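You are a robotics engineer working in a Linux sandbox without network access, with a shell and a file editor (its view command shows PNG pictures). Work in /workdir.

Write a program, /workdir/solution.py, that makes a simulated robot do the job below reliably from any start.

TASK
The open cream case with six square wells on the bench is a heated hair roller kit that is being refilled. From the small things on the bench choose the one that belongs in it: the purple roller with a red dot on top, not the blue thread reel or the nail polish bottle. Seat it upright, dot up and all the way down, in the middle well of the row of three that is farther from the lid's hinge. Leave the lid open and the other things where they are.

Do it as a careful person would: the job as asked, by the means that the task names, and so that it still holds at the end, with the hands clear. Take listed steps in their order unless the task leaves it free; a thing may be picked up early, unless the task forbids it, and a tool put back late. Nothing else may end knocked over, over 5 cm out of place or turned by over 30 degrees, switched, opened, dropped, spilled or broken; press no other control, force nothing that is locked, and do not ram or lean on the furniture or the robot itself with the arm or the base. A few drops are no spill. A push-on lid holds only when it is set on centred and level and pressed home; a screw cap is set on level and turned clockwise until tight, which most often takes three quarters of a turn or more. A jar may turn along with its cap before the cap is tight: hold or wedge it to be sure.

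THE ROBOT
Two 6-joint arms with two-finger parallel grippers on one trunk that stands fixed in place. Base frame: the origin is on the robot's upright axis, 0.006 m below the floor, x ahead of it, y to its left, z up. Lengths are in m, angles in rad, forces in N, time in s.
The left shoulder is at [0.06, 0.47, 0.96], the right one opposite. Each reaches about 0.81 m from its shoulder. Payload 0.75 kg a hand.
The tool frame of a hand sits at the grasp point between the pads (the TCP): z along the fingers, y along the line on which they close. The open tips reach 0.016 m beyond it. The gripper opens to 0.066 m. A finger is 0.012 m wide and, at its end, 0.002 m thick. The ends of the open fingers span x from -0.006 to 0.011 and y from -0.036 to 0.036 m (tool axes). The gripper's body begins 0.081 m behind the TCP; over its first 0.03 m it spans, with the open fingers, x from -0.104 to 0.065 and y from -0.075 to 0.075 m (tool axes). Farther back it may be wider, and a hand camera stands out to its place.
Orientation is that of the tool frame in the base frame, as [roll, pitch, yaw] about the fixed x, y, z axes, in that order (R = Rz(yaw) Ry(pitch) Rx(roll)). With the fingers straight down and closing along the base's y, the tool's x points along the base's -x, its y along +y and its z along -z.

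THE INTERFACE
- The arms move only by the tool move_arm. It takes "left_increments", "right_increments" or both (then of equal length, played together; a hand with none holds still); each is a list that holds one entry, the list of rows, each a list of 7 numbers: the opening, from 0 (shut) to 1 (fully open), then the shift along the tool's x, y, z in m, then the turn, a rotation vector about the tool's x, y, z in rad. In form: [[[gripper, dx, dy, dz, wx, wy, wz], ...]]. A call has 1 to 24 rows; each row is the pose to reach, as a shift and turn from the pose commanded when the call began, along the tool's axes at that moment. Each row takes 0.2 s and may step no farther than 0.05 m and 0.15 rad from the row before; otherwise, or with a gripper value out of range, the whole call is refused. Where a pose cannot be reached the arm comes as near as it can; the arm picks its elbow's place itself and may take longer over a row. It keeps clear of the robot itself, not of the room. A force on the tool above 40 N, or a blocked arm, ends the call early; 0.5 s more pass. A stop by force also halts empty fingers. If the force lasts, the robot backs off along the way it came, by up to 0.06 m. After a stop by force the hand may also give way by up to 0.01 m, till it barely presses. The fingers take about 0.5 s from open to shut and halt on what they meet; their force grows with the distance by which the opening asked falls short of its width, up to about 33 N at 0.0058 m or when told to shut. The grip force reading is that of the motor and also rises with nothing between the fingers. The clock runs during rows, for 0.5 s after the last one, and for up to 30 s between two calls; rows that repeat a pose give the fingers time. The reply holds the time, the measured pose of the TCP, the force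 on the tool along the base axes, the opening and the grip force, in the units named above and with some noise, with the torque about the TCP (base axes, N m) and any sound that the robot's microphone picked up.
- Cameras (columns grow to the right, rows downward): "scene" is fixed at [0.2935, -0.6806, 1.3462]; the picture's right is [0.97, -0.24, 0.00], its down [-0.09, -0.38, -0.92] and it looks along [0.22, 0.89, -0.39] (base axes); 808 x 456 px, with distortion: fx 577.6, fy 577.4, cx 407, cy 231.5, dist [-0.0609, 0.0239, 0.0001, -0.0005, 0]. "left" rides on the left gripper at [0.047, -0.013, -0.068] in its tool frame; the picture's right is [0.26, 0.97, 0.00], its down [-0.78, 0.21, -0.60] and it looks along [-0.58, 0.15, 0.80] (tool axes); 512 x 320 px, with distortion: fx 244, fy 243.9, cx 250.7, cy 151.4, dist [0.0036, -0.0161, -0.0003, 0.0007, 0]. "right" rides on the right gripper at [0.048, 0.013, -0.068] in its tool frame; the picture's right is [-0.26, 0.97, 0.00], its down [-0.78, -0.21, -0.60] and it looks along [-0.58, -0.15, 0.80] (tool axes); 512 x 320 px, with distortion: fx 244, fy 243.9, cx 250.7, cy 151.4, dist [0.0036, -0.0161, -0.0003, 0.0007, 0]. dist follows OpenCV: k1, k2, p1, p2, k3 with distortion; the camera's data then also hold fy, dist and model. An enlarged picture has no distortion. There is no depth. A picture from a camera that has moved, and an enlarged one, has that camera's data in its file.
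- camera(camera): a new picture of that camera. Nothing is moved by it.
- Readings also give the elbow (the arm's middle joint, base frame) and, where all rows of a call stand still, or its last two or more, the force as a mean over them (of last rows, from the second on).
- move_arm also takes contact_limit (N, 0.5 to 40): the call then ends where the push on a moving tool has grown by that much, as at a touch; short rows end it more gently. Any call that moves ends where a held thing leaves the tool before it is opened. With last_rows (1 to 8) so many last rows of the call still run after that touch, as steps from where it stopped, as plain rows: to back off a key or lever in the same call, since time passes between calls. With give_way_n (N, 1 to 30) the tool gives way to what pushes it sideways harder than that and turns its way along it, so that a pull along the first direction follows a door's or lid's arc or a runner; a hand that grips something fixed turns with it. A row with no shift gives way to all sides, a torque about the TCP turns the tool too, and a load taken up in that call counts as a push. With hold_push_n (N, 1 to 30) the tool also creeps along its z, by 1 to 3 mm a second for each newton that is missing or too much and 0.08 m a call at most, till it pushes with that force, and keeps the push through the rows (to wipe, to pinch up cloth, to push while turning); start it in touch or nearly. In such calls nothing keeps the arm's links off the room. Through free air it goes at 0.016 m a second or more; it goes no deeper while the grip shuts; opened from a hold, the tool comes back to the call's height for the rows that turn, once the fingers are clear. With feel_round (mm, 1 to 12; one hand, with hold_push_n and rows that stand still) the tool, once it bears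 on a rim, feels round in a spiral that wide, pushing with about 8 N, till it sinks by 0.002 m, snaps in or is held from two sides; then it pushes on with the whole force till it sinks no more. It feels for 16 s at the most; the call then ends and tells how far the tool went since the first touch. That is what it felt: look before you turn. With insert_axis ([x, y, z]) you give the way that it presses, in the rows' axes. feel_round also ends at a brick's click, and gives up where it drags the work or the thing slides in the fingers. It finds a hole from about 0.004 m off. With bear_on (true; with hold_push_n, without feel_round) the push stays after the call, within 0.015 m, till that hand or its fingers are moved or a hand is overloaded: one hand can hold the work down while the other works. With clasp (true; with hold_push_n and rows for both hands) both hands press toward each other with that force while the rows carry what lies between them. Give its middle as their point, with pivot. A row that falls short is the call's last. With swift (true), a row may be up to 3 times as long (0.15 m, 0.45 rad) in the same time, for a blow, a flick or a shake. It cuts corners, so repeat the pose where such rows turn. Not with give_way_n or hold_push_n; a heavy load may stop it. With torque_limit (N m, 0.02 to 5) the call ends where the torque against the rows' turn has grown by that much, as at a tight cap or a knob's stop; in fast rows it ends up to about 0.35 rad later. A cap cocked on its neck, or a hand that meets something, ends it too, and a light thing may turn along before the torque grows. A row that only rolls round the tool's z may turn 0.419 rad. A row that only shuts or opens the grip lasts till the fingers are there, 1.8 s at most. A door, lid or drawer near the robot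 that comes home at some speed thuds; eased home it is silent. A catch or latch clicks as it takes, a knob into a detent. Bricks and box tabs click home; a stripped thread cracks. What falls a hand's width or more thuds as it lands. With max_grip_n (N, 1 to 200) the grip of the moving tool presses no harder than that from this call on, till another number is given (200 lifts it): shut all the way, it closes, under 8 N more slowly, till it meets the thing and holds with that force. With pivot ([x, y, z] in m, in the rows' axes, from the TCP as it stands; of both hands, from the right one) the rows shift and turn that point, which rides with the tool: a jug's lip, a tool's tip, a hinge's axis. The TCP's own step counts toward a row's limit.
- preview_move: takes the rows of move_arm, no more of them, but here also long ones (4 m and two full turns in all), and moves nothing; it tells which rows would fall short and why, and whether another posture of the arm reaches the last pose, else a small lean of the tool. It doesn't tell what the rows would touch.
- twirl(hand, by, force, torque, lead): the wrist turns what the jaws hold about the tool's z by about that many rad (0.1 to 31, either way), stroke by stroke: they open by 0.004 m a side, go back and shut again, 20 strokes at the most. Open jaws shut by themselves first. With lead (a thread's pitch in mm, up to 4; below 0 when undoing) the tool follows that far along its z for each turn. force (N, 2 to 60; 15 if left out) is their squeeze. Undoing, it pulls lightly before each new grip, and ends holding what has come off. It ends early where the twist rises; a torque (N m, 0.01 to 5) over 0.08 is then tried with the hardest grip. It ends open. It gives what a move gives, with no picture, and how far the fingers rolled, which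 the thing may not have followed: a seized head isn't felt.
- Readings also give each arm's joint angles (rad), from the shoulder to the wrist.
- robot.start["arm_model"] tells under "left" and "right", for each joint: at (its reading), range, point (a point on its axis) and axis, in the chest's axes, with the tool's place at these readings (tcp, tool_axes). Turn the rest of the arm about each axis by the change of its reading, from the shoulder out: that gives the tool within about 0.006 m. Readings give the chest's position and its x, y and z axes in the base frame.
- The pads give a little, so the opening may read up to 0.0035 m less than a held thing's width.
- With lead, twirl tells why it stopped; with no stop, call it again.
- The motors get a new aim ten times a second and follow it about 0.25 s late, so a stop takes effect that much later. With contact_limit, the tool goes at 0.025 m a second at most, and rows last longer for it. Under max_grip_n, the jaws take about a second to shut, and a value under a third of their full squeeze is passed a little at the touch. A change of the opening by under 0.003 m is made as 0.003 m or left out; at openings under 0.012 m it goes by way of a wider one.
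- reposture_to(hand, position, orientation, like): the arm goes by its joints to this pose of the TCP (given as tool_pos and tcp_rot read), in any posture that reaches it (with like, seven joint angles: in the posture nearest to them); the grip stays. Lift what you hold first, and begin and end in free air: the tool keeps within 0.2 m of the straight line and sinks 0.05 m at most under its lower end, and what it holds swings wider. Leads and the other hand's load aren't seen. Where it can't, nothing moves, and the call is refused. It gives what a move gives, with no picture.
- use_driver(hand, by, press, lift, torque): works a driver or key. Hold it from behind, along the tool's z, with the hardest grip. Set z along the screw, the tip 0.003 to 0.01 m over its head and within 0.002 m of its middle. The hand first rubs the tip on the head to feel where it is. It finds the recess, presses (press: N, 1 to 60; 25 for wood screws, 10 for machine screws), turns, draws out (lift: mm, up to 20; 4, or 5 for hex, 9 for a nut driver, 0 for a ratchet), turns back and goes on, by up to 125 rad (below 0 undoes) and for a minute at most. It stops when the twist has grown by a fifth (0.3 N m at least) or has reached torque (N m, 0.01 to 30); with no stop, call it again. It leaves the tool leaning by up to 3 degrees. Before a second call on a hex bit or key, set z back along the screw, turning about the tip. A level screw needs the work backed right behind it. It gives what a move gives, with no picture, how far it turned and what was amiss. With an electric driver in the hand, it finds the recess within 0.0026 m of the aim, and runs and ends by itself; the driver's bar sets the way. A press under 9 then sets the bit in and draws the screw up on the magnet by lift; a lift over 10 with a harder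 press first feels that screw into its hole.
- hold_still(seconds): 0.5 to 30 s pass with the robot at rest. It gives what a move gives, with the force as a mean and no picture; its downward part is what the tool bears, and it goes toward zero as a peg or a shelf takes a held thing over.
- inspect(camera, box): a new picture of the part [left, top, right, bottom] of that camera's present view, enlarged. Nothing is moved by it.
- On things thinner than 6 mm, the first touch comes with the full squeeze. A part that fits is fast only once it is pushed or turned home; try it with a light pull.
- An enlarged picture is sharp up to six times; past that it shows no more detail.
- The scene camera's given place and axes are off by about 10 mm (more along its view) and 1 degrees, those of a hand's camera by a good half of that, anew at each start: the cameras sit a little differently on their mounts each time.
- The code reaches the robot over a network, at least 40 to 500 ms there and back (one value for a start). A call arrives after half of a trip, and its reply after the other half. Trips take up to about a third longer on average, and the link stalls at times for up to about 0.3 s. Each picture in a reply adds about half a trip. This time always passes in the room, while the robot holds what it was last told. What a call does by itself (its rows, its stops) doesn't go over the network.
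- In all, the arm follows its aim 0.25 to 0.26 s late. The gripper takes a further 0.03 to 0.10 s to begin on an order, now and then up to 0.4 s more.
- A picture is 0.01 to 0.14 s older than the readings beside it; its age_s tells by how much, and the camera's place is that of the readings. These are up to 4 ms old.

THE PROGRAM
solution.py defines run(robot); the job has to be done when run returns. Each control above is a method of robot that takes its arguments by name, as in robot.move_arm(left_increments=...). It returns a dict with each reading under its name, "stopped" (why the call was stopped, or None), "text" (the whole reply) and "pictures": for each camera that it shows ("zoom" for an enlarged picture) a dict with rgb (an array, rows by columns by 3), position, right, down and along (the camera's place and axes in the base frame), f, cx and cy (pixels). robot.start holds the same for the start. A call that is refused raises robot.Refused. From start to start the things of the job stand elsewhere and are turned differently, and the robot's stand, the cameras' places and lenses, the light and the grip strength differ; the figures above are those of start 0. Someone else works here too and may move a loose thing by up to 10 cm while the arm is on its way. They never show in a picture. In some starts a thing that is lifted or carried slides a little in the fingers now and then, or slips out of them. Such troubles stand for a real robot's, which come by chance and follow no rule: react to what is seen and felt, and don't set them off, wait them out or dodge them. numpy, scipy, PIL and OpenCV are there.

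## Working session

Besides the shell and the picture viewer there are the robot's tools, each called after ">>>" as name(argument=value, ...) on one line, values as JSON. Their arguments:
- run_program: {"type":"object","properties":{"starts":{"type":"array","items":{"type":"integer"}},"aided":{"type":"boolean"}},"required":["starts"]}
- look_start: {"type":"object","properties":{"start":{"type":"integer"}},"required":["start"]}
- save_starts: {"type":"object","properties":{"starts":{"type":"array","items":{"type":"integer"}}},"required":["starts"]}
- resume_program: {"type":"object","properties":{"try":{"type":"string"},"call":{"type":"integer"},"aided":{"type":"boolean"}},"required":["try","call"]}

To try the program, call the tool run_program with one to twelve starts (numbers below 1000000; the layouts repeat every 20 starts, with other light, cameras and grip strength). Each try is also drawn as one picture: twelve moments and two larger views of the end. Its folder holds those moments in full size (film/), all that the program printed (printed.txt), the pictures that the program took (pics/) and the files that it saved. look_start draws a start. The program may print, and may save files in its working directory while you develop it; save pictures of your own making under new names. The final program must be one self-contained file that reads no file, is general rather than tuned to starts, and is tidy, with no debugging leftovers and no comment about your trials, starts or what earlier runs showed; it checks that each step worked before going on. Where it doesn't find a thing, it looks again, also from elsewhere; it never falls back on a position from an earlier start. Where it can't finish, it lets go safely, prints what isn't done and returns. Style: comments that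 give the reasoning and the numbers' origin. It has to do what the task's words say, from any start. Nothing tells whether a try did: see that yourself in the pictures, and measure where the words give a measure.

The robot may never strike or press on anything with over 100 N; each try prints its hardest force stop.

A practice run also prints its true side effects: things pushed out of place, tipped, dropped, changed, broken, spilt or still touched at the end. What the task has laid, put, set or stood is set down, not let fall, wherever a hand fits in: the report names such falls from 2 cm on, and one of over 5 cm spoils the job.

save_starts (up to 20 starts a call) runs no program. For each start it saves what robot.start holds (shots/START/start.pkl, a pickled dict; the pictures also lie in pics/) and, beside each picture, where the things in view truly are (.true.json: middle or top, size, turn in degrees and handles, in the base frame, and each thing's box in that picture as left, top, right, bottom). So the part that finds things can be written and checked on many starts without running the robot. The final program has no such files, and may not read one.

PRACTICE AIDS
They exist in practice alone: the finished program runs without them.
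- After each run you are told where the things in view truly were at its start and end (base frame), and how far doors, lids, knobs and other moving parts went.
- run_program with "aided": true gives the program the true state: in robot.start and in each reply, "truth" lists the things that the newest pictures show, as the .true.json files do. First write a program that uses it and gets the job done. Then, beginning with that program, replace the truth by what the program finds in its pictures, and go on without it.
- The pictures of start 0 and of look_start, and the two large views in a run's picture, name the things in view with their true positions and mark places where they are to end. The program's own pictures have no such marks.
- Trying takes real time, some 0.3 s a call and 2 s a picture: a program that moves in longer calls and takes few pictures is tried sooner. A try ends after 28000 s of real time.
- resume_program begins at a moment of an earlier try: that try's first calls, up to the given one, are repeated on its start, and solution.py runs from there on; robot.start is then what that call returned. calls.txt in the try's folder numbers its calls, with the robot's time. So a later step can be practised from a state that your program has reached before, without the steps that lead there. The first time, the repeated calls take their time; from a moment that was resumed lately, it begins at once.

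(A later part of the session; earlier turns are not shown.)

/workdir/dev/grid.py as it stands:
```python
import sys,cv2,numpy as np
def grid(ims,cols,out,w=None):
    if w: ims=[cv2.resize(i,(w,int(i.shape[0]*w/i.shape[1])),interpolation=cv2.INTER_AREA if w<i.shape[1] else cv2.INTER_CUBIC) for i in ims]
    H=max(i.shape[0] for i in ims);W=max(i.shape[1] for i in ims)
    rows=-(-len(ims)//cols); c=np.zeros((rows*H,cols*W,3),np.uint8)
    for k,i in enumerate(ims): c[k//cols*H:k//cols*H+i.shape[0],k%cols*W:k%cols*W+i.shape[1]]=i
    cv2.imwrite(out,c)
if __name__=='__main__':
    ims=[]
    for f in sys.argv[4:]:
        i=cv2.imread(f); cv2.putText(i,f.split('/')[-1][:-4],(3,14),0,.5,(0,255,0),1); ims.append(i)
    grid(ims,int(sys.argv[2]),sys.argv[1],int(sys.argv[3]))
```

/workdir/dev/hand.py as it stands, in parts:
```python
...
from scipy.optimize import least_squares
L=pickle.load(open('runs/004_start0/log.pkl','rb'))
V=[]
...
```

>>> run_program(starts=[0,1,2,3,5,6,8,9,12,14,15,19], aided=true)

```text
start 0: the program crashed; ended at 20 s after 14 calls; force stops 0; side effects: none; picture: runs/005_start0/film.png
truly, at the start (base frame, m): hair roller middle [0.549, -0.137, 0.888], turned -27.0 degrees; roller set front middle well top [0.598, 0.078, 0.9], turned -94.0 degrees; lid middle [0.455, -0.133, 0.906], turned 176.0 degrees; nail polish bottle middle [0.455, -0.133, 0.873], turned 176.0 degrees; thread reel middle [0.462, -0.023, 0.876], turned 176.0 degrees; roller set switch middle [0.553, 0.021, 0.881], turned to -0.0 degrees (shut 0.0, open 16.0); shoe duster middle [0.573, -0.277, 0.859], its own corners [[0.707, -0.212, 0.86], [0.45, -0.203, 0.859], [0.441, -0.335, 0.859], [0.698, -0.343, 0.861]], 100% lying open; heated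 roller set middle [0.629, 0.076, 0.885], turned -94.0 degrees; polishing brush middle [0.663, 0.29, 0.981], turned to 0.0 degrees (shut 0.0, open 360.0)
truly, at the end (base frame, m): hair roller middle [0.504, -0.038, 0.877], turned 36.0 degrees; roller set front middle well top [0.598, 0.078, 0.9], turned -94.0 degrees; roller set switch middle [0.553, 0.021, 0.881], turned to -0.0 degrees (shut 0.0, open 16.0); thread reel middle [0.447, -0.014, 0.876], turned 170.0 degrees; lid middle [0.455, -0.133, 0.906], turned 176.0 degrees; nail polish bottle middle [0.455, -0.133, 0.873], turned 176.0 degrees; heated roller set middle [0.629, 0.076, 0.885], turned -94.0 degrees; heated roller set lid middle [0.747, 0.069, 0.989], turned to 88.6 degrees (shut 0.0, open 100.0); shoe duster middle [0.573, -0.277, 0.859], its own corners [[0.707, -0.212, 0.86], [0.45, -0.203, 0.859], [0.441, -0.335, 0.859], [0.698, -0.343, 0.861]], 100% lying open; heated roller set cord middle [0.759, -0.002, 0.866]; heated roller set plug middle [0.825, 0.065, 0.873], turned -1.0 degrees; polishing brush middle [0.663, 0.29, 0.981], turned to 0.0 degrees (shut 0.0, open 360.0); shoe polisher switch middle [0.594, 0.419, 0.955], turned to -0.0 degrees (shut 0.0, open 16.0)
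truly, parts that move: roller set switch turns from 0 (shut) to 16 (open) degrees: -0 at the start, -0 to -0 on the way, -0 at the end; polishing brush turns from 0 (shut) to 360 (open) degrees: 0 at the start, 0 to 0 on the way, 0 at the end; heated roller set lid turns from 0 (shut) to 100 (open) degrees: 88.6 at the start, 88.6 to 88.6 on the way, 88.6 at the end; shoe polisher switch turns from 0 (shut) to 16 (open) degrees: -0 at the start, -0 to -0 on the way, -0 at the end
right tilt 35 open 0.0408 shift [2. 0. 1.] 1
lift 0.06
Traceback (most recent call last):
  File "solution.py", line 421, in run
    try: job(robot)
         ~~~^^^^^^^
  File "solution.py", line 473, in job
    go(R,*route); snap('right','carried')
    ~~^^^^^^^^^^
  File "solution.py", line 436, in go
    a.move(*p,**k); errs.append((a.pose.pos-p[-1].pos)*1000)
    ~~~~~~^^^^^^^^
  File "solution.py", line 207, in move
    raise Trouble(f"the {self.side} arm was stopped: {stopped}")
<run_path>.Trouble: the right arm was stopped: stopped in row 8 (right hand): the held thing left the tool; the commanded pose is now the measured one

start 1: the program crashed; ended at 20 s after 14 calls; force stops 0; side effects: none; picture: runs/005_start1/film.png
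truly, at the start (base frame, m): hair roller middle [0.458, -0.091, 0.886], turned 73.0 degrees; roller set front middle well top [0.527, 0.12, 0.898], turned -89.0 degrees; lid middle [0.403, -0.104, 0.905], turned -178.0 degrees; nail polish bottle middle [0.403, -0.104, 0.871], turned -178.0 degrees; thread reel middle [0.4, 0.006, 0.874], turned -178.0 degrees; roller set switch middle [0.486, 0.059, 0.88], turned to -0.0 degrees (shut 0.0, open 16.0); polishing brush middle [0.572, 0.336, 0.979], turned to 0.0 degrees (shut 0.0, open 360.0); heated roller set middle [0.557, 0.12, 0.883], turned -89.0 degrees; shoe duster middle [0.534, -0.237, 0.857], its own corners [[0.661, -0.159, 0.859], [0.405, -0.174, 0.857], [0.408, -0.306, 0.858], [0.664, -0.291, 0.859]], 100% lying open; shoe polisher switch middle [0.491, 0.459, 0.954], turned to -0.0 degrees (shut 0.0, open 16.0); heated roller set lid middle [0.68, 0.124, 0.984], turned to 92.7 degrees (shut 0.0, open 100.0); locker three door middle [0.576, 0.105, 1.438], turned to 0.0 degrees (shut 0.0, open 88.0); shoe polisher middle [0.57, 0.406, 0.971], turned -88.0 degrees
truly, at the end (base frame, m): hair roller middle [0.425, 0.047, 0.886], turned 106.0 degrees; roller set front middle well top [0.527, 0.12, 0.898], turned -89.0 degrees; thread reel middle [0.4, 0.006, 0.874], turned -178.0 degrees; roller set switch middle [0.486, 0.059, 0.88], turned to -0.0 degrees (shut 0.0, open 16.0); lid middle [0.403, -0.104, 0.905], turned -178.0 degrees; heated roller set middle [0.557, 0.12, 0.883], turned -89.0 degrees; nail polish bottle middle [0.403, -0.104, 0.871], turned -178.0 degrees; heated roller set lid middle [0.68, 0.124, 0.984], turned to 92.7 degrees (shut 0.0, open 100.0); heated roller set cord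 middle [0.689, 0.044, 0.864]; polishing brush middle [0.572, 0.336, 0.979], turned to 0.0 degrees (shut 0.0, open 360.0); shoe duster middle [0.534, -0.237, 0.857], its own corners [[0.661, -0.159, 0.859], [0.405, -0.174, 0.857], [0.408, -0.306, 0.858], [0.664, -0.291, 0.859]], 100% lying open; heated roller set plug middle [0.769, 0.098, 0.871], turned 4.0 degrees; shoe polisher middle [0.57, 0.406, 0.971], turned -88.0 degrees
truly, parts that move: roller set switch turns from 0 (shut) to 16 (open) degrees: -0 at the start, -0 to -0 on the way, -0 at the end; polishing brush turns from 0 (shut) to 360 (open) degrees: 0 at the start, 0 to 0 on the way, 0 at the end; shoe polisher switch turns from 0 (shut) to 16 (open) degrees: -0 at the start, -0 to -0 on the way, -0 at the end; heated roller set lid turns from 0 (shut) to 100 (open) degrees: 92.7 at the start, 92.7 to 92.7 on the way, 92.7 at the end; locker three door turns from 0 (shut) to 88 (open) degrees: 0 at the start, 0 to 0 on the way, 0 at the end
right tilt 35 open 0.0401 shift [ 2. -4.  1.] 1
lift 0.06
Traceback (most recent call last):
  File "solution.py", line 421, in run
    try: job(robot)
         ~~~^^^^^^^
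  File "solution.py", line 473, in job
    go(R,*route); snap('right','carried')
    ~~^^^^^^^^^^
  File "solution.py", line 436, in go
    a.move(*p,**k); errs.append((a.pose.pos-p[-1].pos)*1000)
    ~~~~~~^^^^^^^^
  File "solution.py", line 207, in move
    raise Trouble(f"the {self.side} arm was stopped: {stopped}")
<run_path>.Trouble: the right arm was stopped: stopped in row 12 (right hand): the held thing left the tool; the commanded pose is now the measured one

start 2: the program ran to its end; ended at 47 s after 41 calls; force stops 0; side effects: none; picture: runs/005_start2/film.png
truly, at the start (base frame, m): hair roller middle [0.615, -0.139, 0.873], turned 8.0 degrees; roller set front middle well top [0.505, 0.104, 0.885], turned -91.0 degrees; lid middle [0.37, -0.113, 0.891], turned 179.0 degrees; nail polish bottle middle [0.37, -0.113, 0.858], turned 179.0 degrees; thread reel middle [0.373, -0.003, 0.861], turned 179.0 degrees; shoe duster middle [0.495, -0.252, 0.844], its own corners [[0.625, -0.181, 0.846], [0.368, -0.183, 0.844], [0.365, -0.315, 0.844], [0.622, -0.313, 0.846]], 100% lying open; roller set switch middle [0.461, 0.045, 0.867], turned to -0.0 degrees (shut 0.0, open 16.0); heated roller set middle [0.535, 0.104, 0.87], turned -91.0 degrees; polishing brush middle [0.56, 0.318, 0.966], turned to 0.0 degrees (shut 0.0, open 360.0); heated roller set lid middle [0.654, 0.101, 0.974], turned to 89.5 degrees (shut 0.0, open 100.0); shoe polisher switch middle [0.486, 0.445, 0.941], turned to -0.0 degrees (shut 0.0, open 16.0); locker four door middle [0.547, -0.173, 1.424], turned to 0.0 degrees (shut 0.0, open 88.0); locker three door middle [0.553, 0.087, 1.424], turned to 0.0 degrees (shut 0.0, open 88.0)
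truly, at the end (base frame, m): hair roller middle [0.504, 0.101, 0.917], turned 29.0 degrees; roller set front middle well top [0.505, 0.104, 0.885], turned -91.0 degrees; roller set switch middle [0.461, 0.045, 0.867], turned to -0.0 degrees (shut 0.0, open 16.0); heated roller set middle [0.535, 0.104, 0.87], turned -91.0 degrees; polishing brush middle [0.56, 0.318, 0.966], turned to 0.0 degrees (shut 0.0, open 360.0); thread reel middle [0.373, -0.003, 0.861], turned 179.0 degrees; lid middle [0.37, -0.113, 0.891], turned 179.0 degrees; heated roller set lid middle [0.654, 0.101, 0.974], turned to 89.5 degrees (shut 0.0, open 100.0); nail polish bottle middle [0.37, -0.113, 0.858], turned 179.0 degrees; shoe polisher switch middle [0.486, 0.445, 0.941], turned to -0.0 degrees (shut 0.0, open 16.0); shoe duster middle [0.495, -0.252, 0.844], its own corners [[0.625, -0.181, 0.846], [0.368, -0.183, 0.844], [0.365, -0.315, 0.844], [0.622, -0.313, 0.846]], 100% lying open; shoe polisher middle [0.562, 0.388, 0.957], turned -91.0 degrees; heated roller set cord middle [0.667, 0.021, 0.851]; heated roller set plug middle [0.761, 0.064, 0.858], turned -66.0 degrees; locker three door middle [0.553, 0.087, 1.424], turned to 0.0 degrees (shut 0.0, open 88.0); locker two door middle [0.559, 0.347, 1.424], turned to 0.0 degrees (shut 0.0, open 88.0)
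truly, parts that move: roller set switch turns from 0 (shut) to 16 (open) degrees: -0 at the start, -0 to -0 on the way, -0 at the end; polishing brush turns from 0 (shut) to 360 (open) degrees: 0 at the start, 0 to 0 on the way, 0 at the end; heated roller set lid turns from 0 (shut) to 100 (open) degrees: 89.5 at the start, 89.5 to 89.5 on the way, 89.5 at the end; shoe polisher switch turns from 0 (shut) to 16 (open) degrees: -0 at the start, -0 to -0 on the way, -0 at the end; locker four door turns from 0 (shut) to 88 (open) degrees: 0 at the start, 0 to 0 on the way, 0 at the end; locker three door turns from 0 (shut) to 88 (open) degrees: 0 at the start, 0 to 0 on the way, 0 at the end; valet bench left top drawer slides from 0 (shut) to 320 (open) mm: 0 at the start, 0 to 0 on the way, 0 at the end; locker two door turns from 0 (shut) to 88 (open) degrees: 0 at the start, 0 to 0 on the way, 0 at the end
right tilt 40 open 0.0408 shift [-4.  6.  0.] 0
lift 0.06
left tilt 35 open 0.0408 shift [5. 2. 1.] 1
off [-1.  4. 27.] 3 off [-0. -1. 22.] 3 off [-0. -2.  6.] 3 off [-0. -3.  1.] 2
END [-0. -4.  0.] 0 max err [2.  2.2 6.1] rms [1.  1.3 3.1]

start 3: the program ran to its end; ended at 45 s after 33 calls; force stops 0; side effects: none; picture: runs/005_start3/film.png
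truly, at the start (base frame, m): hair roller middle [0.518, 0.008, 0.889], turned -43.0 degrees; roller set front middle well top [0.572, 0.156, 0.901], turned -84.0 degrees; thread reel middle [0.455, 0.033, 0.877], turned -174.0 degrees; roller set switch middle [0.537, 0.092, 0.883], turned to -0.0 degrees (shut 0.0, open 16.0); lid middle [0.466, -0.076, 0.908], turned -174.0 degrees; heated roller set middle [0.603, 0.159, 0.886], turned -84.0 degrees; polishing brush middle [0.601, 0.375, 0.982], turned to 0.0 degrees (shut 0.0, open 360.0); nail polish bottle middle [0.466, -0.076, 0.874], turned -174.0 degrees; shoe polisher switch middle [0.511, 0.491, 0.957], turned to -0.0 degrees (shut 0.0, open 16.0); heated roller set lid middle [0.727, 0.172, 0.986], turned to 94.2 degrees (shut 0.0, open 100.0)
truly, at the end (base frame, m): hair roller middle [0.573, 0.154, 0.933], turned -6.0 degrees; roller set front middle well top [0.572, 0.156, 0.901], turned -84.0 degrees; roller set switch middle [0.537, 0.092, 0.883], turned to -0.0 degrees (shut 0.0, open 16.0); heated roller set middle [0.603, 0.159, 0.886], turned -84.0 degrees; polishing brush middle [0.601, 0.375, 0.982], turned to 0.0 degrees (shut 0.0, open 360.0); thread reel middle [0.455, 0.033, 0.877], turned -174.0 degrees; heated roller set lid middle [0.727, 0.172, 0.986], turned to 94.3 degrees (shut 0.0, open 100.0); shoe polisher switch middle [0.511, 0.491, 0.957], turned to -0.0 degrees (shut 0.0, open 16.0); lid middle [0.466, -0.076, 0.908], turned -174.0 degrees; nail polish bottle middle [0.466, -0.076, 0.874], turned -174.0 degrees; shoe polisher middle [0.594, 0.445, 0.974], turned -84.0 degrees; heated roller set cord middle [0.744, 0.103, 0.867]; heated roller set plug middle [0.798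, 0.18, 0.874], turned 9.0 degrees; shoe duster middle [0.607, -0.199, 0.86], its own corners [[0.727, -0.112, 0.862], [0.473, -0.146, 0.86], [0.486, -0.278, 0.861], [0.741, -0.243, 0.862]], 100% lying open; locker three door middle [0.622, 0.145, 1.441], turned to 0.0 degrees (shut 0.0, open 88.0)
truly, parts that move: roller set switch turns from 0 (shut) to 16 (open) degrees: -0 at the start, -0 to -0 on the way, -0 at the end; polishing brush turns from 0 (shut) to 360 (open) degrees: 0 at the start, 0 to 0 on the way, 0 at the end; shoe polisher switch turns from 0 (shut) to 16 (open) degrees: -0 at the start, -0 to -0 on the way, -0 at the end; heated roller set lid turns from 0 (shut) to 100 (open) degrees: 94.2 at the start, 94.2 to 94.3 on the way, 94.3 at the end; locker three door turns from 0 (shut) to 88 (open) degrees: 0 at the start, 0 to 0 on the way, 0 at the end; valet bench right door turns from 0 (shut) to 100 (open) degrees: 0 at the start, 0 to 0 on the way, 0 at the end
moved [0.518 0.008 0.857] [ 0.448 -0.032  0.857]
left tilt 30 open 0.0405 shift [5. 0. 1.] 1
off [ 1.  3. 22.] 2 off [-2.  0. 20.] 2 off [-0.  0. 12.] 2 off [-0. -1.  1.] 1
END [ 1. -2.  0.] 0 max err [ 2.1  2.3 13.1] rms [1.1 1.  4.9]

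start 5: the program ran to its end; ended at 51 s after 43 calls; force stops 0; side effects: none; picture: runs/005_start5/film.png
truly, at the start (base frame, m): hair roller middle [0.639, -0.029, 0.883], turned 26.0 degrees; roller set front middle well top [0.548, 0.131, 0.895], turned -84.0 degrees; lid middle [0.443, -0.101, 0.901], turned -174.0 degrees; nail polish bottle middle [0.443, -0.101, 0.868], turned -174.0 degrees; thread reel middle [0.431, 0.008, 0.871], turned -174.0 degrees; roller set switch middle [0.513, 0.067, 0.877], turned to -0.0 degrees (shut 0.0, open 16.0); heated roller set middle [0.579, 0.134, 0.88], turned -84.0 degrees; polishing brush middle [0.576, 0.35, 0.976], turned to 0.0 degrees (shut 0.0, open 360.0); shoe polisher switch middle [0.486, 0.466, 0.951], turned to -0.0 degrees (shut 0.0, open 16.0); shoe duster middle [0.584, -0.224, 0.854], its own corners [[0.704, -0.136, 0.856], [0.45, -0.171, 0.854], [0.464, -0.303, 0.854], [0.718, -0.267, 0.856]], 100% lying open; heated roller set lid middle [0.707, 0.148, 0.976], turned to 98.0 degrees (shut 0.0, open 100.0); shoe polisher middle [0.569, 0.42, 0.968], turned -84.0 degrees
truly, at the end (base frame, m): hair roller middle [0.55, 0.129, 0.927], turned 39.0 degrees; roller set front middle well top [0.548, 0.131, 0.895], turned -84.0 degrees; roller set switch middle [0.513, 0.067, 0.877], turned to -0.0 degrees (shut 0.0, open 16.0); heated roller set middle [0.579, 0.134, 0.88], turned -84.0 degrees; polishing brush middle [0.576, 0.35, 0.976], turned to 0.0 degrees (shut 0.0, open 360.0); thread reel middle [0.431, 0.008, 0.871], turned -174.0 degrees; heated roller set lid middle [0.708, 0.148, 0.976], turned to 98.1 degrees (shut 0.0, open 100.0); lid middle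 [0.443, -0.101, 0.901], turned -174.0 degrees; shoe polisher switch middle [0.486, 0.466, 0.951], turned to -0.0 degrees (shut 0.0, open 16.0); nail polish bottle middle [0.443, -0.101, 0.868], turned -174.0 degrees; shoe polisher middle [0.569, 0.42, 0.968], turned -84.0 degrees; heated roller set cord middle [0.72, 0.079, 0.861]; heated roller set plug middle [0.774, 0.156, 0.868], turned 9.0 degrees; shoe duster middle [0.584, -0.224, 0.854], its own corners [[0.704, -0.136, 0.856], [0.45, -0.171, 0.854], [0.464, -0.303, 0.854], [0.718, -0.267, 0.856]], 100% lying open
truly, parts that move: roller set switch turns from 0 (shut) to 16 (open) degrees: -0 at the start, -0 to -0 on the way, -0 at the end; polishing brush turns from 0 (shut) to 360 (open) degrees: 0 at the start, 0 to 0 on the way, 0 at the end; shoe polisher switch turns from 0 (shut) to 16 (open) degrees: -0 at the start, -0 to -0 on the way, -0 at the end; heated roller set lid turns from 0 (shut) to 100 (open) degrees: 98 at the start, 98 to 98.1 on the way, 98.1 at the end
moved [ 0.639 -0.029  0.851] [ 0.543 -0.042  0.851]
right tilt 35 open 0.0406 shift [ 2. -1.  0.] 0
lift 0.06
left tilt 35 open 0.0396 shift [-2. -3.  1.] 1
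off [-7.  0. 24.] 3 off [ 1.  0. 22.] 3 off [ 1. -1.  5.] 3 off [ 1. -1.  1.] 3
END [ 2. -2.  0.] 0 max err [2.9 2.3 6.8] rms [1.3 0.9 3.4]

start 6: the program ran to its end; ended at 23 s after 25 calls; force stops 0; side effects: none; picture: runs/005_start6/film.png
truly, at the start (base frame, m): hair roller middle [0.449, 0.021, 0.882], turned 90.0 degrees; roller set front middle well top [0.558, 0.202, 0.894], turned -85.0 degrees; lid middle [0.45, -0.029, 0.901], turned -175.0 degrees; polishing brush middle [0.588, 0.421, 0.975], turned to 0.0 degrees (shut 0.0, open 360.0); nail polish bottle middle [0.45, -0.029, 0.867], turned -175.0 degrees; roller set switch middle [0.522, 0.138, 0.876], turned to -0.0 degrees (shut 0.0, open 16.0); thread reel middle [0.44, 0.08, 0.87], turned -175.0 degrees; heated roller set middle [0.589, 0.205, 0.879], turned -85.0 degrees; shoe polisher middle [0.581, 0.491, 0.967], turned -85.0 degrees; heated roller set lid middle [0.706, 0.216, 0.983], turned to 89.0 degrees (shut 0.0, open 100.0); shoe duster middle [0.59, -0.153, 0.853], its own corners [[0.712, -0.067, 0.855], [0.457, -0.099, 0.853], [0.469, -0.231, 0.854], [0.724, -0.198, 0.855]], 100% lying open; locker three door middle [0.608, 0.191, 1.434], turned to 0.0 degrees (shut 0.0, open 88.0)
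truly, at the end (base frame, m): hair roller middle [0.558, 0.202, 0.926], turned 131.0 degrees; roller set front middle well top [0.558, 0.202, 0.894], turned -85.0 degrees; roller set switch middle [0.522, 0.138, 0.876], turned to -0.0 degrees (shut 0.0, open 16.0); heated roller set middle [0.589, 0.205, 0.879], turned -85.0 degrees; polishing brush middle [0.588, 0.421, 0.975], turned to 0.0 degrees (shut 0.0, open 360.0); thread reel middle [0.44, 0.08, 0.87], turned -175.0 degrees; heated roller set lid middle [0.706, 0.216, 0.983], turned to 89.0 degrees (shut 0.0, open 100.0); lid middle [0.45, -0.029, 0.901], turned -175.0 degrees; nail polish bottle middle [0.45, -0.029, 0.867], turned -175.0 degrees; heated roller set cord middle [0.729, 0.148, 0.86]; shoe polisher middle [0.581, 0.491, 0.967], turned -85.0 degrees; heated roller set plug middle [0.784, 0.225, 0.867], turned 8.0 degrees; shoe duster middle [0.59, -0.153, 0.853], its own corners [[0.712, -0.067, 0.855], [0.457, -0.099, 0.853], [0.469, -0.231, 0.854], [0.724, -0.198, 0.855]], 100% lying open; locker three door middle [0.608, 0.191, 1.434], turned to 0.0 degrees (shut 0.0, open 88.0)
truly, parts that move: polishing brush turns from 0 (shut) to 360 (open) degrees: 0 at the start, 0 to 0 on the way, 0 at the end; roller set switch turns from 0 (shut) to 16 (open) degrees: -0 at the start, -0 to -0 on the way, -0 at the end; heated roller set lid turns from 0 (shut) to 100 (open) degrees: 89 at the start, 89 to 89 on the way, 89 at the end; locker three door turns from 0 (shut) to 88 (open) degrees: 0 at the start, 0 to 0 on the way, 0 at the end; valet bench right door turns from 0 (shut) to 100 (open) degrees: 0 at the start, 0 to 0 on the way, 0 at the end; valet bench left top drawer slides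 from 0 (shut) to 320 (open) mm: 0 at the start, 0 to 0 on the way, 0 at the end
left tilt 25 open 0.0398 shift [ 1. -2.  1.] 1
off [ 1.  2. 27.] 1 off [-2.  1. 21.] 1 off [-1. -0.  5.] 1 off [-1. -0.  1.] 1
END [-0. -0.  0.] 0 max err [1.8 2.4 6.7] rms [0.9 0.9 2.6]

start 8: the program ran to its end; ended at 59 s after 42 calls; force stops 0; side effects: none; picture: runs/005_start8/film.png
truly, at the start (base frame, m): hair roller middle [0.59, -0.112, 0.875], turned 164.0 degrees; roller set front middle well top [0.542, 0.125, 0.887], turned -85.0 degrees; thread reel middle [0.422, 0.004, 0.863], turned -175.0 degrees; roller set switch middle [0.505, 0.061, 0.869], turned to -0.0 degrees (shut 0.0, open 16.0); lid middle [0.432, -0.106, 0.893], turned -175.0 degrees; nail polish bottle middle [0.432, -0.106, 0.86], turned -175.0 degrees; heated roller set middle [0.572, 0.127, 0.872], turned -85.0 degrees; polishing brush middle [0.573, 0.343, 0.968], turned to 0.0 degrees (shut 0.0, open 360.0); shoe polisher switch middle [0.485, 0.461, 0.943], turned to -0.0 degrees (shut 0.0, open 16.0)
truly, at the end (base frame, m): hair roller middle [0.543, 0.124, 0.919], turned -173.0 degrees; roller set front middle well top [0.542, 0.125, 0.887], turned -85.0 degrees; roller set switch middle [0.505, 0.061, 0.869], turned to -0.0 degrees (shut 0.0, open 16.0); heated roller set middle [0.572, 0.127, 0.872], turned -85.0 degrees; polishing brush middle [0.573, 0.343, 0.968], turned to 0.0 degrees (shut 0.0, open 360.0); thread reel middle [0.422, 0.004, 0.863], turned -175.0 degrees; heated roller set lid middle [0.703, 0.139, 0.966], turned to 100.0 degrees (shut 0.0, open 100.0); lid middle [0.432, -0.106, 0.893], turned -175.0 degrees; nail polish bottle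 middle [0.432, -0.106, 0.86], turned -175.0 degrees; shoe polisher middle [0.567, 0.413, 0.96], turned -85.0 degrees; heated roller set cord middle [0.712, 0.069, 0.853]; heated roller set plug middle [0.768, 0.145, 0.86], turned 8.0 degrees; shoe duster middle [0.57, -0.231, 0.846], its own corners [[0.693, -0.146, 0.848], [0.437, -0.176, 0.846], [0.448, -0.308, 0.846], [0.704, -0.277, 0.848]], 100% lying open
truly, parts that move: roller set switch turns from 0 (shut) to 16 (open) degrees: -0 at the start, -0 to -0 on the way, -0 at the end; polishing brush turns from 0 (shut) to 360 (open) degrees: 0 at the start, 0 to 0 on the way, 0 at the end; shoe polisher switch turns from 0 (shut) to 16 (open) degrees: -0 at the start, -0 to -0 on the way, -0 at the end; heated roller set lid turns from 0 (shut) to 100 (open) degrees: 100 at the start, 100 to 100 on the way, 100 at the end
right tilt 40 open 0.0403 shift [ 2. -3.  0.] 0
lift 0.06
left tilt 35 open 0.0411 shift [-3. -5.  0.] 0
off [-5. -2. 30.] 1 off [ 1. -1. 24.] 1 off [ 2. -0.  6.] 1 off [ 2. -0.  0.] 0
END [ 2. -0.  0.] 0 max err [ 3.8  3.1 11.8] rms [1.7 1.5 3.3]

start 9: the program ran to its end; ended at 51 s after 41 calls; force stops 0; side effects: none; picture: runs/005_start9/film.png
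truly, at the start (base frame, m): hair roller middle [0.545, -0.046, 0.887], turned -159.0 degrees; roller set front middle well top [0.543, 0.116, 0.899], turned -90.0 degrees; lid middle [0.414, -0.104, 0.905], turned 180.0 degrees; nail polish bottle middle [0.414, -0.104, 0.872], turned 180.0 degrees; thread reel middle [0.414, 0.006, 0.875], turned 180.0 degrees; roller set switch middle [0.501, 0.056, 0.881], turned to -0.0 degrees (shut 0.0, open 16.0); heated roller set middle [0.574, 0.116, 0.884], turned -90.0 degrees; polishing brush middle [0.594, 0.331, 0.98], turned to 0.0 degrees (shut 0.0, open 360.0); shoe polisher switch middle [0.517, 0.456, 0.955], turned to -0.0 degrees (shut 0.0, open 16.0); shoe duster middle [0.541, -0.241, 0.858], its own corners [[0.67, -0.167, 0.86], [0.413, -0.174, 0.858], [0.413, -0.307, 0.858], [0.67, -0.298, 0.86]], 100% lying open; heated roller set lid middle [0.703, 0.116, 0.98], turned to 97.6 degrees (shut 0.0, open 100.0); shoe polisher middle [0.594, 0.401, 0.971], turned -90.0 degrees
truly, at the end (base frame, m): hair roller middle [0.544, 0.116, 0.931], turned -92.0 degrees; roller set front middle well top [0.543, 0.116, 0.899], turned -90.0 degrees; roller set switch middle [0.501, 0.056, 0.881], turned to -0.0 degrees (shut 0.0, open 16.0); heated roller set middle [0.574, 0.116, 0.884], turned -90.0 degrees; polishing brush middle [0.594, 0.331, 0.98], turned to 0.0 degrees (shut 0.0, open 360.0); thread reel middle [0.414, 0.006, 0.875], turned 180.0 degrees; heated roller set lid middle [0.703, 0.116, 0.98], turned to 97.6 degrees (shut 0.0, open 100.0); lid middle [0.414, -0.104, 0.905], turned 180.0 degrees; nail polish bottle middle [0.414, -0.104, 0.872], turned 180.0 degrees; shoe polisher switch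 middle [0.517, 0.456, 0.955], turned to -0.0 degrees (shut 0.0, open 16.0); shoe polisher middle [0.594, 0.401, 0.971], turned -90.0 degrees; heated roller set cord middle [0.709, 0.046, 0.865]; shoe duster middle [0.541, -0.241, 0.858], its own corners [[0.67, -0.167, 0.86], [0.413, -0.174, 0.858], [0.413, -0.307, 0.858], [0.67, -0.298, 0.86]], 100% lying open; heated roller set plug middle [0.77, 0.117, 0.872], turned 3.0 degrees
truly, parts that move: roller set switch turns from 0 (shut) to 16 (open) degrees: -0 at the start, -0 to -0 on the way, -0 at the end; polishing brush turns from 0 (shut) to 360 (open) degrees: 0 at the start, 0 to 0 on the way, 0 at the end; shoe polisher switch turns from 0 (shut) to 16 (open) degrees: -0 at the start, -0 to -0 on the way, -0 at the end; heated roller set lid turns from 0 (shut) to 100 (open) degrees: 97.6 at the start, 97.6 to 97.6 on the way, 97.6 at the end
right tilt 40 open 0.04 shift [ 2. -2.  0.] 0
lift 0.06
left tilt 35 open 0.04 shift [ 2. -1.  0.] 0
off [-6.  3. 24.] 2 off [ 0.  0. 22.] 2 off [ 1. -1.  8.] 1 off [1. 0. 0.] 1
END [1. 0. 0.] 0 max err [4.1 2.2 5.2] rms [1.5 1.2 3. ]

start 12: the program ran to its end; ended at 24 s after 25 calls; force stops 0; side effects: none; picture: runs/005_start12/film.png
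truly, at the start (base frame, m): hair roller middle [0.567, -0.031, 0.892], turned 126.0 degrees; roller set front middle well top [0.502, 0.167, 0.904], turned -84.0 degrees; lid middle [0.397, -0.065, 0.91], turned -174.0 degrees; thread reel middle [0.385, 0.044, 0.88], turned -174.0 degrees; roller set switch middle [0.467, 0.103, 0.886], turned to -0.0 degrees (shut 0.0, open 16.0); nail polish bottle middle [0.397, -0.065, 0.877], turned -174.0 degrees; heated roller set middle [0.533, 0.17, 0.889], turned -84.0 degrees; polishing brush middle [0.53, 0.386, 0.985], turned to 0.0 degrees (shut 0.0, open 360.0); heated roller set lid middle [0.65, 0.183, 0.993], turned to 88.8 degrees (shut 0.0, open 100.0); shoe duster middle [0.538, -0.188, 0.863], its own corners [[0.659, -0.1, 0.865], [0.404, -0.135, 0.863], [0.418, -0.267, 0.863], [0.672, -0.231, 0.865]], 100% lying open; shoe polisher switch middle [0.44, 0.502, 0.96], turned to -0.0 degrees (shut 0.0, open 16.0); heated roller set cord middle [0.674, 0.115, 0.87]; shoe polisher middle [0.522, 0.456, 0.976], turned -84.0 degrees
truly, at the end (base frame, m): hair roller middle [0.502, 0.165, 0.936], turned 130.0 degrees; roller set front middle well top [0.502, 0.167, 0.904], turned -84.0 degrees; roller set switch middle [0.467, 0.103, 0.886], turned to -0.0 degrees (shut 0.0, open 16.0); heated roller set middle [0.533, 0.17, 0.889], turned -84.0 degrees; polishing brush middle [0.53, 0.386, 0.985], turned to 0.0 degrees (shut 0.0, open 360.0); thread reel middle [0.385, 0.044, 0.88], turned -174.0 degrees; heated roller set lid middle [0.65, 0.183, 0.993], turned to 88.9 degrees (shut 0.0, open 100.0); lid middle [0.397, -0.065, 0.91], turned -174.0 degrees; nail polish bottle middle [0.397, -0.065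, 0.877], turned -174.0 degrees; shoe polisher switch middle [0.44, 0.502, 0.96], turned to -0.0 degrees (shut 0.0, open 16.0); shoe polisher middle [0.522, 0.456, 0.976], turned -84.0 degrees; heated roller set cord middle [0.674, 0.115, 0.87]; heated roller set plug middle [0.728, 0.192, 0.877], turned 9.0 degrees; shoe duster middle [0.538, -0.188, 0.863], its own corners [[0.659, -0.1, 0.865], [0.404, -0.135, 0.863], [0.418, -0.267, 0.863], [0.672, -0.231, 0.865]], 100% lying open
truly, parts that move: roller set switch turns from 0 (shut) to 16 (open) degrees: -0 at the start, -0 to -0 on the way, -0 at the end; polishing brush turns from 0 (shut) to 360 (open) degrees: 0 at the start, 0 to 0 on the way, 0 at the end; heated roller set lid turns from 0 (shut) to 100 (open) degrees: 88.8 at the start, 88.8 to 88.9 on the way, 88.9 at the end; shoe polisher switch turns from 0 (shut) to 16 (open) degrees: -0 at the start, -0 to -0 on the way, -0 at the end
left tilt 50 open 0.0398 shift [-7. -8.  0.] 1
off [-3. -5. 31.] 1 off [-0.  1. 23.] 1 off [-2. -1.  3.] 1 off [-0. -2.  0.] 1
END [-0. -2.  0.] 0 max err [1.9 3.2 2.9] rms [1.  1.4 1.8]

start 14: the program ran to its end; ended at 48 s after 41 calls; force stops 0; side effects: none; picture: runs/005_start14/film.png
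truly, at the start (base frame, m): hair roller middle [0.463, -0.049, 0.89], turned -179.0 degrees; roller set front middle well top [0.512, 0.095, 0.902], turned -93.0 degrees; lid middle [0.372, -0.118, 0.908], turned 177.0 degrees; nail polish bottle middle [0.372, -0.118, 0.875], turned 177.0 degrees; thread reel middle [0.377, -0.008, 0.878], turned 177.0 degrees; roller set switch middle [0.467, 0.037, 0.884], turned to -0.0 degrees (shut 0.0, open 16.0); heated roller set middle [0.542, 0.094, 0.887], turned -93.0 degrees; shoe duster middle [0.492, -0.261, 0.861], its own corners [[0.625, -0.193, 0.863], [0.368, -0.188, 0.861], [0.361, -0.32, 0.861], [0.618, -0.324, 0.863]], 100% lying open; polishing brush middle [0.572, 0.308, 0.983], turned to 0.0 degrees (shut 0.0, open 360.0); shoe polisher switch middle [0.501, 0.436, 0.958], turned to -0.0 degrees (shut 0.0, open 16.0); heated roller set lid middle [0.664, 0.088, 0.989], turned to 92.2 degrees (shut 0.0, open 100.0)
truly, at the end (base frame, m): hair roller middle [0.513, 0.095, 0.934], turned -177.0 degrees; roller set front middle well top [0.512, 0.095, 0.902], turned -93.0 degrees; roller set switch middle [0.467, 0.037, 0.884], turned to -0.0 degrees (shut 0.0, open 16.0); heated roller set middle [0.542, 0.094, 0.887], turned -93.0 degrees; polishing brush middle [0.572, 0.308, 0.983], turned to 0.0 degrees (shut 0.0, open 360.0); thread reel middle [0.377, -0.008, 0.878], turned 177.0 degrees; lid middle [0.372, -0.118, 0.908], turned 177.0 degrees; heated roller set lid middle [0.664, 0.088, 0.989], turned to 92.2 degrees (shut 0.0, open 100.0); nail polish bottle middle [0.372, -0.118, 0.875], turned 177.0 degrees; shoe polisher switch middle [0.501, 0.436, 0.958], turned to -0.0 degrees (shut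 0.0, open 16.0); shoe duster middle [0.492, -0.261, 0.861], its own corners [[0.625, -0.193, 0.863], [0.368, -0.188, 0.861], [0.361, -0.32, 0.861], [0.618, -0.324, 0.863]], 100% lying open; shoe polisher middle [0.576, 0.378, 0.975], turned -93.0 degrees; heated roller set cord middle [0.67, 0.012, 0.868]; heated roller set plug middle [0.742, 0.073, 0.875], turned 4.0 degrees; locker three door middle [0.559, 0.077, 1.442], turned to 0.0 degrees (shut 0.0, open 88.0)
truly, parts that move: roller set switch turns from 0 (shut) to 16 (open) degrees: -0 at the start, -0 to -0 on the way, -0 at the end; polishing brush turns from 0 (shut) to 360 (open) degrees: 0 at the start, 0 to 0 on the way, 0 at the end; shoe polisher switch turns from 0 (shut) to 16 (open) degrees: -0 at the start, -0 to -0 on the way, -0 at the end; heated roller set lid turns from 0 (shut) to 100 (open) degrees: 92.2 at the start, 92.2 to 92.2 on the way, 92.2 at the end; locker three door turns from 0 (shut) to 88 (open) degrees: 0 at the start, 0 to 0 on the way, 0 at the end
right tilt 35 open 0.0405 shift [-1.  3.  1.] 0
lift 0.06
left tilt 35 open 0.0398 shift [-1. -1.  0.] 0
off [-5. -1. 29.] 1 off [-0. -1. 23.] 0 off [1. 0. 6.] 1 off [ 2. -1.  0.] 0
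END [ 2. -1.  0.] 0 max err [3.2 1.7 4.3] rms [1.2 0.8 2.3]

start 15: the program crashed; ended at 19 s after 14 calls; force stops 0; side effects: none; picture: runs/005_start15/film.png
truly, at the start (base frame, m): hair roller middle [0.691, -0.076, 0.886], turned -11.0 degrees; roller set front middle well top [0.565, 0.09, 0.898], turned -94.0 degrees; lid middle [0.421, -0.121, 0.904], turned 176.0 degrees; nail polish bottle middle [0.421, -0.121, 0.871], turned 176.0 degrees; thread reel middle [0.429, -0.011, 0.874], turned 176.0 degrees; polishing brush middle [0.63, 0.301, 0.979], turned to 0.0 degrees (shut 0.0, open 360.0); heated roller set middle [0.596, 0.088, 0.883], turned -94.0 degrees; shoe duster middle [0.539, -0.266, 0.857], its own corners [[0.673, -0.2, 0.859], [0.416, -0.191, 0.857], [0.407, -0.323, 0.857], [0.664, -0.332, 0.859]], 100% lying open; shoe polisher switch middle [0.561, 0.431, 0.954], turned to -0.0 degrees (shut 0.0, open 16.0); heated roller set lid middle [0.722, 0.08, 0.981], turned to 95.8 degrees (shut 0.0, open 100.0); shoe polisher middle [0.635, 0.371, 0.971], turned -94.0 degrees
truly, at the end (base frame, m): hair roller middle [0.687, -0.075, 0.886], turned -20.0 degrees; roller set front middle well top [0.565, 0.09, 0.898], turned -94.0 degrees; heated roller set cord middle [0.726, 0.009, 0.864]; roller set switch middle [0.519, 0.033, 0.88], turned to -0.0 degrees (shut 0.0, open 16.0); heated roller set middle [0.596, 0.088, 0.883], turned -94.0 degrees; heated roller set lid middle [0.722, 0.08, 0.981], turned to 95.8 degrees (shut 0.0, open 100.0); lid middle [0.421, -0.121, 0.904], turned 176.0 degrees; thread reel middle [0.429, -0.011, 0.874], turned 176.0 degrees; heated roller set plug middle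 [0.792, 0.076, 0.871], turned -1.0 degrees; nail polish bottle middle [0.421, -0.121, 0.871], turned 176.0 degrees; shoe duster middle [0.539, -0.266, 0.857], its own corners [[0.673, -0.2, 0.859], [0.416, -0.191, 0.857], [0.407, -0.323, 0.857], [0.664, -0.332, 0.859]], 100% lying open; polishing brush middle [0.63, 0.301, 0.979], turned to 0.0 degrees (shut 0.0, open 360.0); shoe polisher middle [0.635, 0.371, 0.971], turned -94.0 degrees
truly, parts that move: polishing brush turns from 0 (shut) to 360 (open) degrees: 0 at the start, 0 to 0 on the way, 0 at the end; shoe polisher switch turns from 0 (shut) to 16 (open) degrees: -0 at the start, -0 to -0 on the way, -0 at the end; heated roller set lid turns from 0 (shut) to 100 (open) degrees: 95.8 at the start, 95.8 to 95.8 on the way, 95.8 at the end; roller set switch turns from 0 (shut) to 16 (open) degrees: -0 at the start, -0 to -0 on the way, -0 at the end
right tilt 60 open 0.0398 shift [ 2. -3.  0.] 0
lift 0.06
Traceback (most recent call last):
  File "solution.py", line 421, in run
    try: job(robot)
         ~~~^^^^^^^
  File "solution.py", line 473, in job
    go(R,*route); snap('right','carried')
    ~~^^^^^^^^^^
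  File "solution.py", line 436, in go
    a.move(*p,**k); errs.append((a.pose.pos-p[-1].pos)*1000)
    ~~~~~~^^^^^^^^
  File "solution.py", line 207, in move
    raise Trouble(f"the {self.side} arm was stopped: {stopped}")
<run_path>.Trouble: the right arm was stopped: stopped in row 7 (right hand): the held thing left the tool; the commanded pose is now the measured one

start 19: the program ran to its end; ended at 50 s after 43 calls; force stops 0; side effects: none; picture: runs/005_start19/film.png
truly, at the start (base frame, m): hair roller middle [0.459, -0.161, 0.874], turned -154.0 degrees; roller set front middle well top [0.505, 0.082, 0.886], turned -88.0 degrees; thread reel middle [0.38, -0.032, 0.862], turned -178.0 degrees; lid middle [0.383, -0.142, 0.892], turned -178.0 degrees; roller set switch middle [0.465, 0.021, 0.868], turned to -0.0 degrees (shut 0.0, open 16.0); nail polish bottle middle [0.383, -0.142, 0.859], turned -178.0 degrees; heated roller set middle [0.536, 0.083, 0.871], turned -88.0 degrees; shoe duster middle [0.515, -0.274, 0.845], its own corners [[0.642, -0.196, 0.847], [0.385, -0.212, 0.845], [0.39, -0.344, 0.845], [0.646, -0.327, 0.847]], 100% lying open; polishing brush middle [0.548, 0.299, 0.967], turned to 0.0 degrees (shut 0.0, open 360.0); heated roller set lid middle [0.661, 0.088, 0.97], turned to 94.7 degrees (shut 0.0, open 100.0); locker four door middle [0.563, -0.192, 1.425], turned to 0.0 degrees (shut 0.0, open 88.0); shoe polisher switch middle [0.466, 0.421, 0.942], turned to -0.0 degrees (shut 0.0, open 16.0); locker three door middle [0.554, 0.068, 1.425], turned to 0.0 degrees (shut 0.0, open 88.0)
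truly, at the end (base frame, m): hair roller middle [0.505, 0.081, 0.918], turned 170.0 degrees; roller set front middle well top [0.505, 0.082, 0.886], turned -88.0 degrees; roller set switch middle [0.465, 0.021, 0.868], turned to -0.0 degrees (shut 0.0, open 16.0); heated roller set middle [0.536, 0.083, 0.871], turned -88.0 degrees; polishing brush middle [0.548, 0.299, 0.967], turned to 0.0 degrees (shut 0.0, open 360.0); thread reel middle [0.38, -0.032, 0.862], turned -178.0 degrees; lid middle [0.383, -0.142, 0.892], turned -178.0 degrees; heated roller set lid middle [0.661, 0.088, 0.97], turned to 94.7 degrees (shut 0.0, open 100.0); nail polish bottle middle [0.383, -0.142, 0.859], turned -178.0 degrees; shoe polisher switch middle [0.466, 0.421, 0.942], turned to -0.0 degrees (shut 0.0, open 16.0); shoe polisher middle [0.546, 0.369, 0.958], turned -88.0 degrees; heated roller set cord middle [0.672, 0.011, 0.852]; shoe duster middle [0.515, -0.274, 0.845], its own corners [[0.642, -0.196, 0.847], [0.385, -0.212, 0.845], [0.39, -0.344, 0.845], [0.646, -0.327, 0.847]], 100% lying open; heated roller set plug middle [0.768, 0.052, 0.859], turned -17.0 degrees; locker three door middle [0.554, 0.068, 1.425], turned to 0.0 degrees (shut 0.0, open 88.0)
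truly, parts that move: roller set switch turns from 0 (shut) to 16 (open) degrees: -0 at the start, -0 to -0 on the way, -0 at the end; polishing brush turns from 0 (shut) to 360 (open) degrees: 0 at the start, 0 to 0 on the way, 0 at the end; heated roller set lid turns from 0 (shut) to 100 (open) degrees: 94.7 at the start, 94.7 to 94.7 on the way, 94.7 at the end; locker four door turns from 0 (shut) to 88 (open) degrees: 0 at the start, 0 to 0 on the way, 0 at the end; shoe polisher switch turns from 0 (shut) to 16 (open) degrees: -0 at the start, -0 to -0 on the way, -0 at the end; locker three door turns from 0 (shut) to 88 (open) degrees: 0 at the start, 0 to 0 on the way, 0 at the end; valet bench left top drawer slides from 0 (shut) to 320 (open) mm: 0 at the start, 0 to 0 on the way, 0 at the end
right tilt 35 open 0.0407 shift [ 8. -2.  1.] 1
lift 0.06
moved [0.397 0.021 0.842] [0.409 0.08  0.842]
left tilt 25 open 0.0407 shift [ 0. -3.  0.] 0
off [-2. -5. 30.] 0 off [ 2. -1. 27.] 0 off [-1.  0.  3.] 0 off [-0. -1.  0.] 0
END [-0. -1.  0.] 0 max err [2.8 2.9 7. ] rms [1.4 1.7 3.6]
```

```bash
cd /workdir; cat > dev/data.py <<'E'
import pickle,glob,numpy as np,cv2,json
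from grid import grid
def logs(pat):
    for d in sorted(glob.glob('/workdir/runs/'+pat),key=lambda s:(s.split('/')[-1][:3],int(s.split('start')[-1]))):
        try: L=pickle.load(open(d+'/log.pkl','rb'))
        except Exception: continue
        yield d.split('/')[-1],L
def shot(i):
    th={}
    for c in ['scene','left','right']:
        for t in json.load(open(f'/workdir/shots/{i}/pics/000_{c}.true.json'))['things']: th[t['name']]=t
    return pickle.load(open(f'/workdir/shots/{i}/start.pkl','rb')),th
def lab(rgb,t,g=1):
    im=(255*(rgb[:,:,::-1]/255)**g).astype(np.uint8).copy(); cv2.putText(im,t,(3,im.shape[0]-6),0,.55,(0,255,0),1); return im
E
cd dev; python3 - <<'E'
from data import *
ims=[]
for n,L in list(logs('005*')):
    h=[e for e in L if e['tag']=='hover']
    if h and len(ims)<20:
        ims+=[lab(e['pic']['rgb'],n+e['tag']) for e in [[e for e in L if e['tag']=='pre'][-1],h[1],h[3],L[-2]]]
grid(ims,4,'a.png',450)
E
```

```text
(no output)
```

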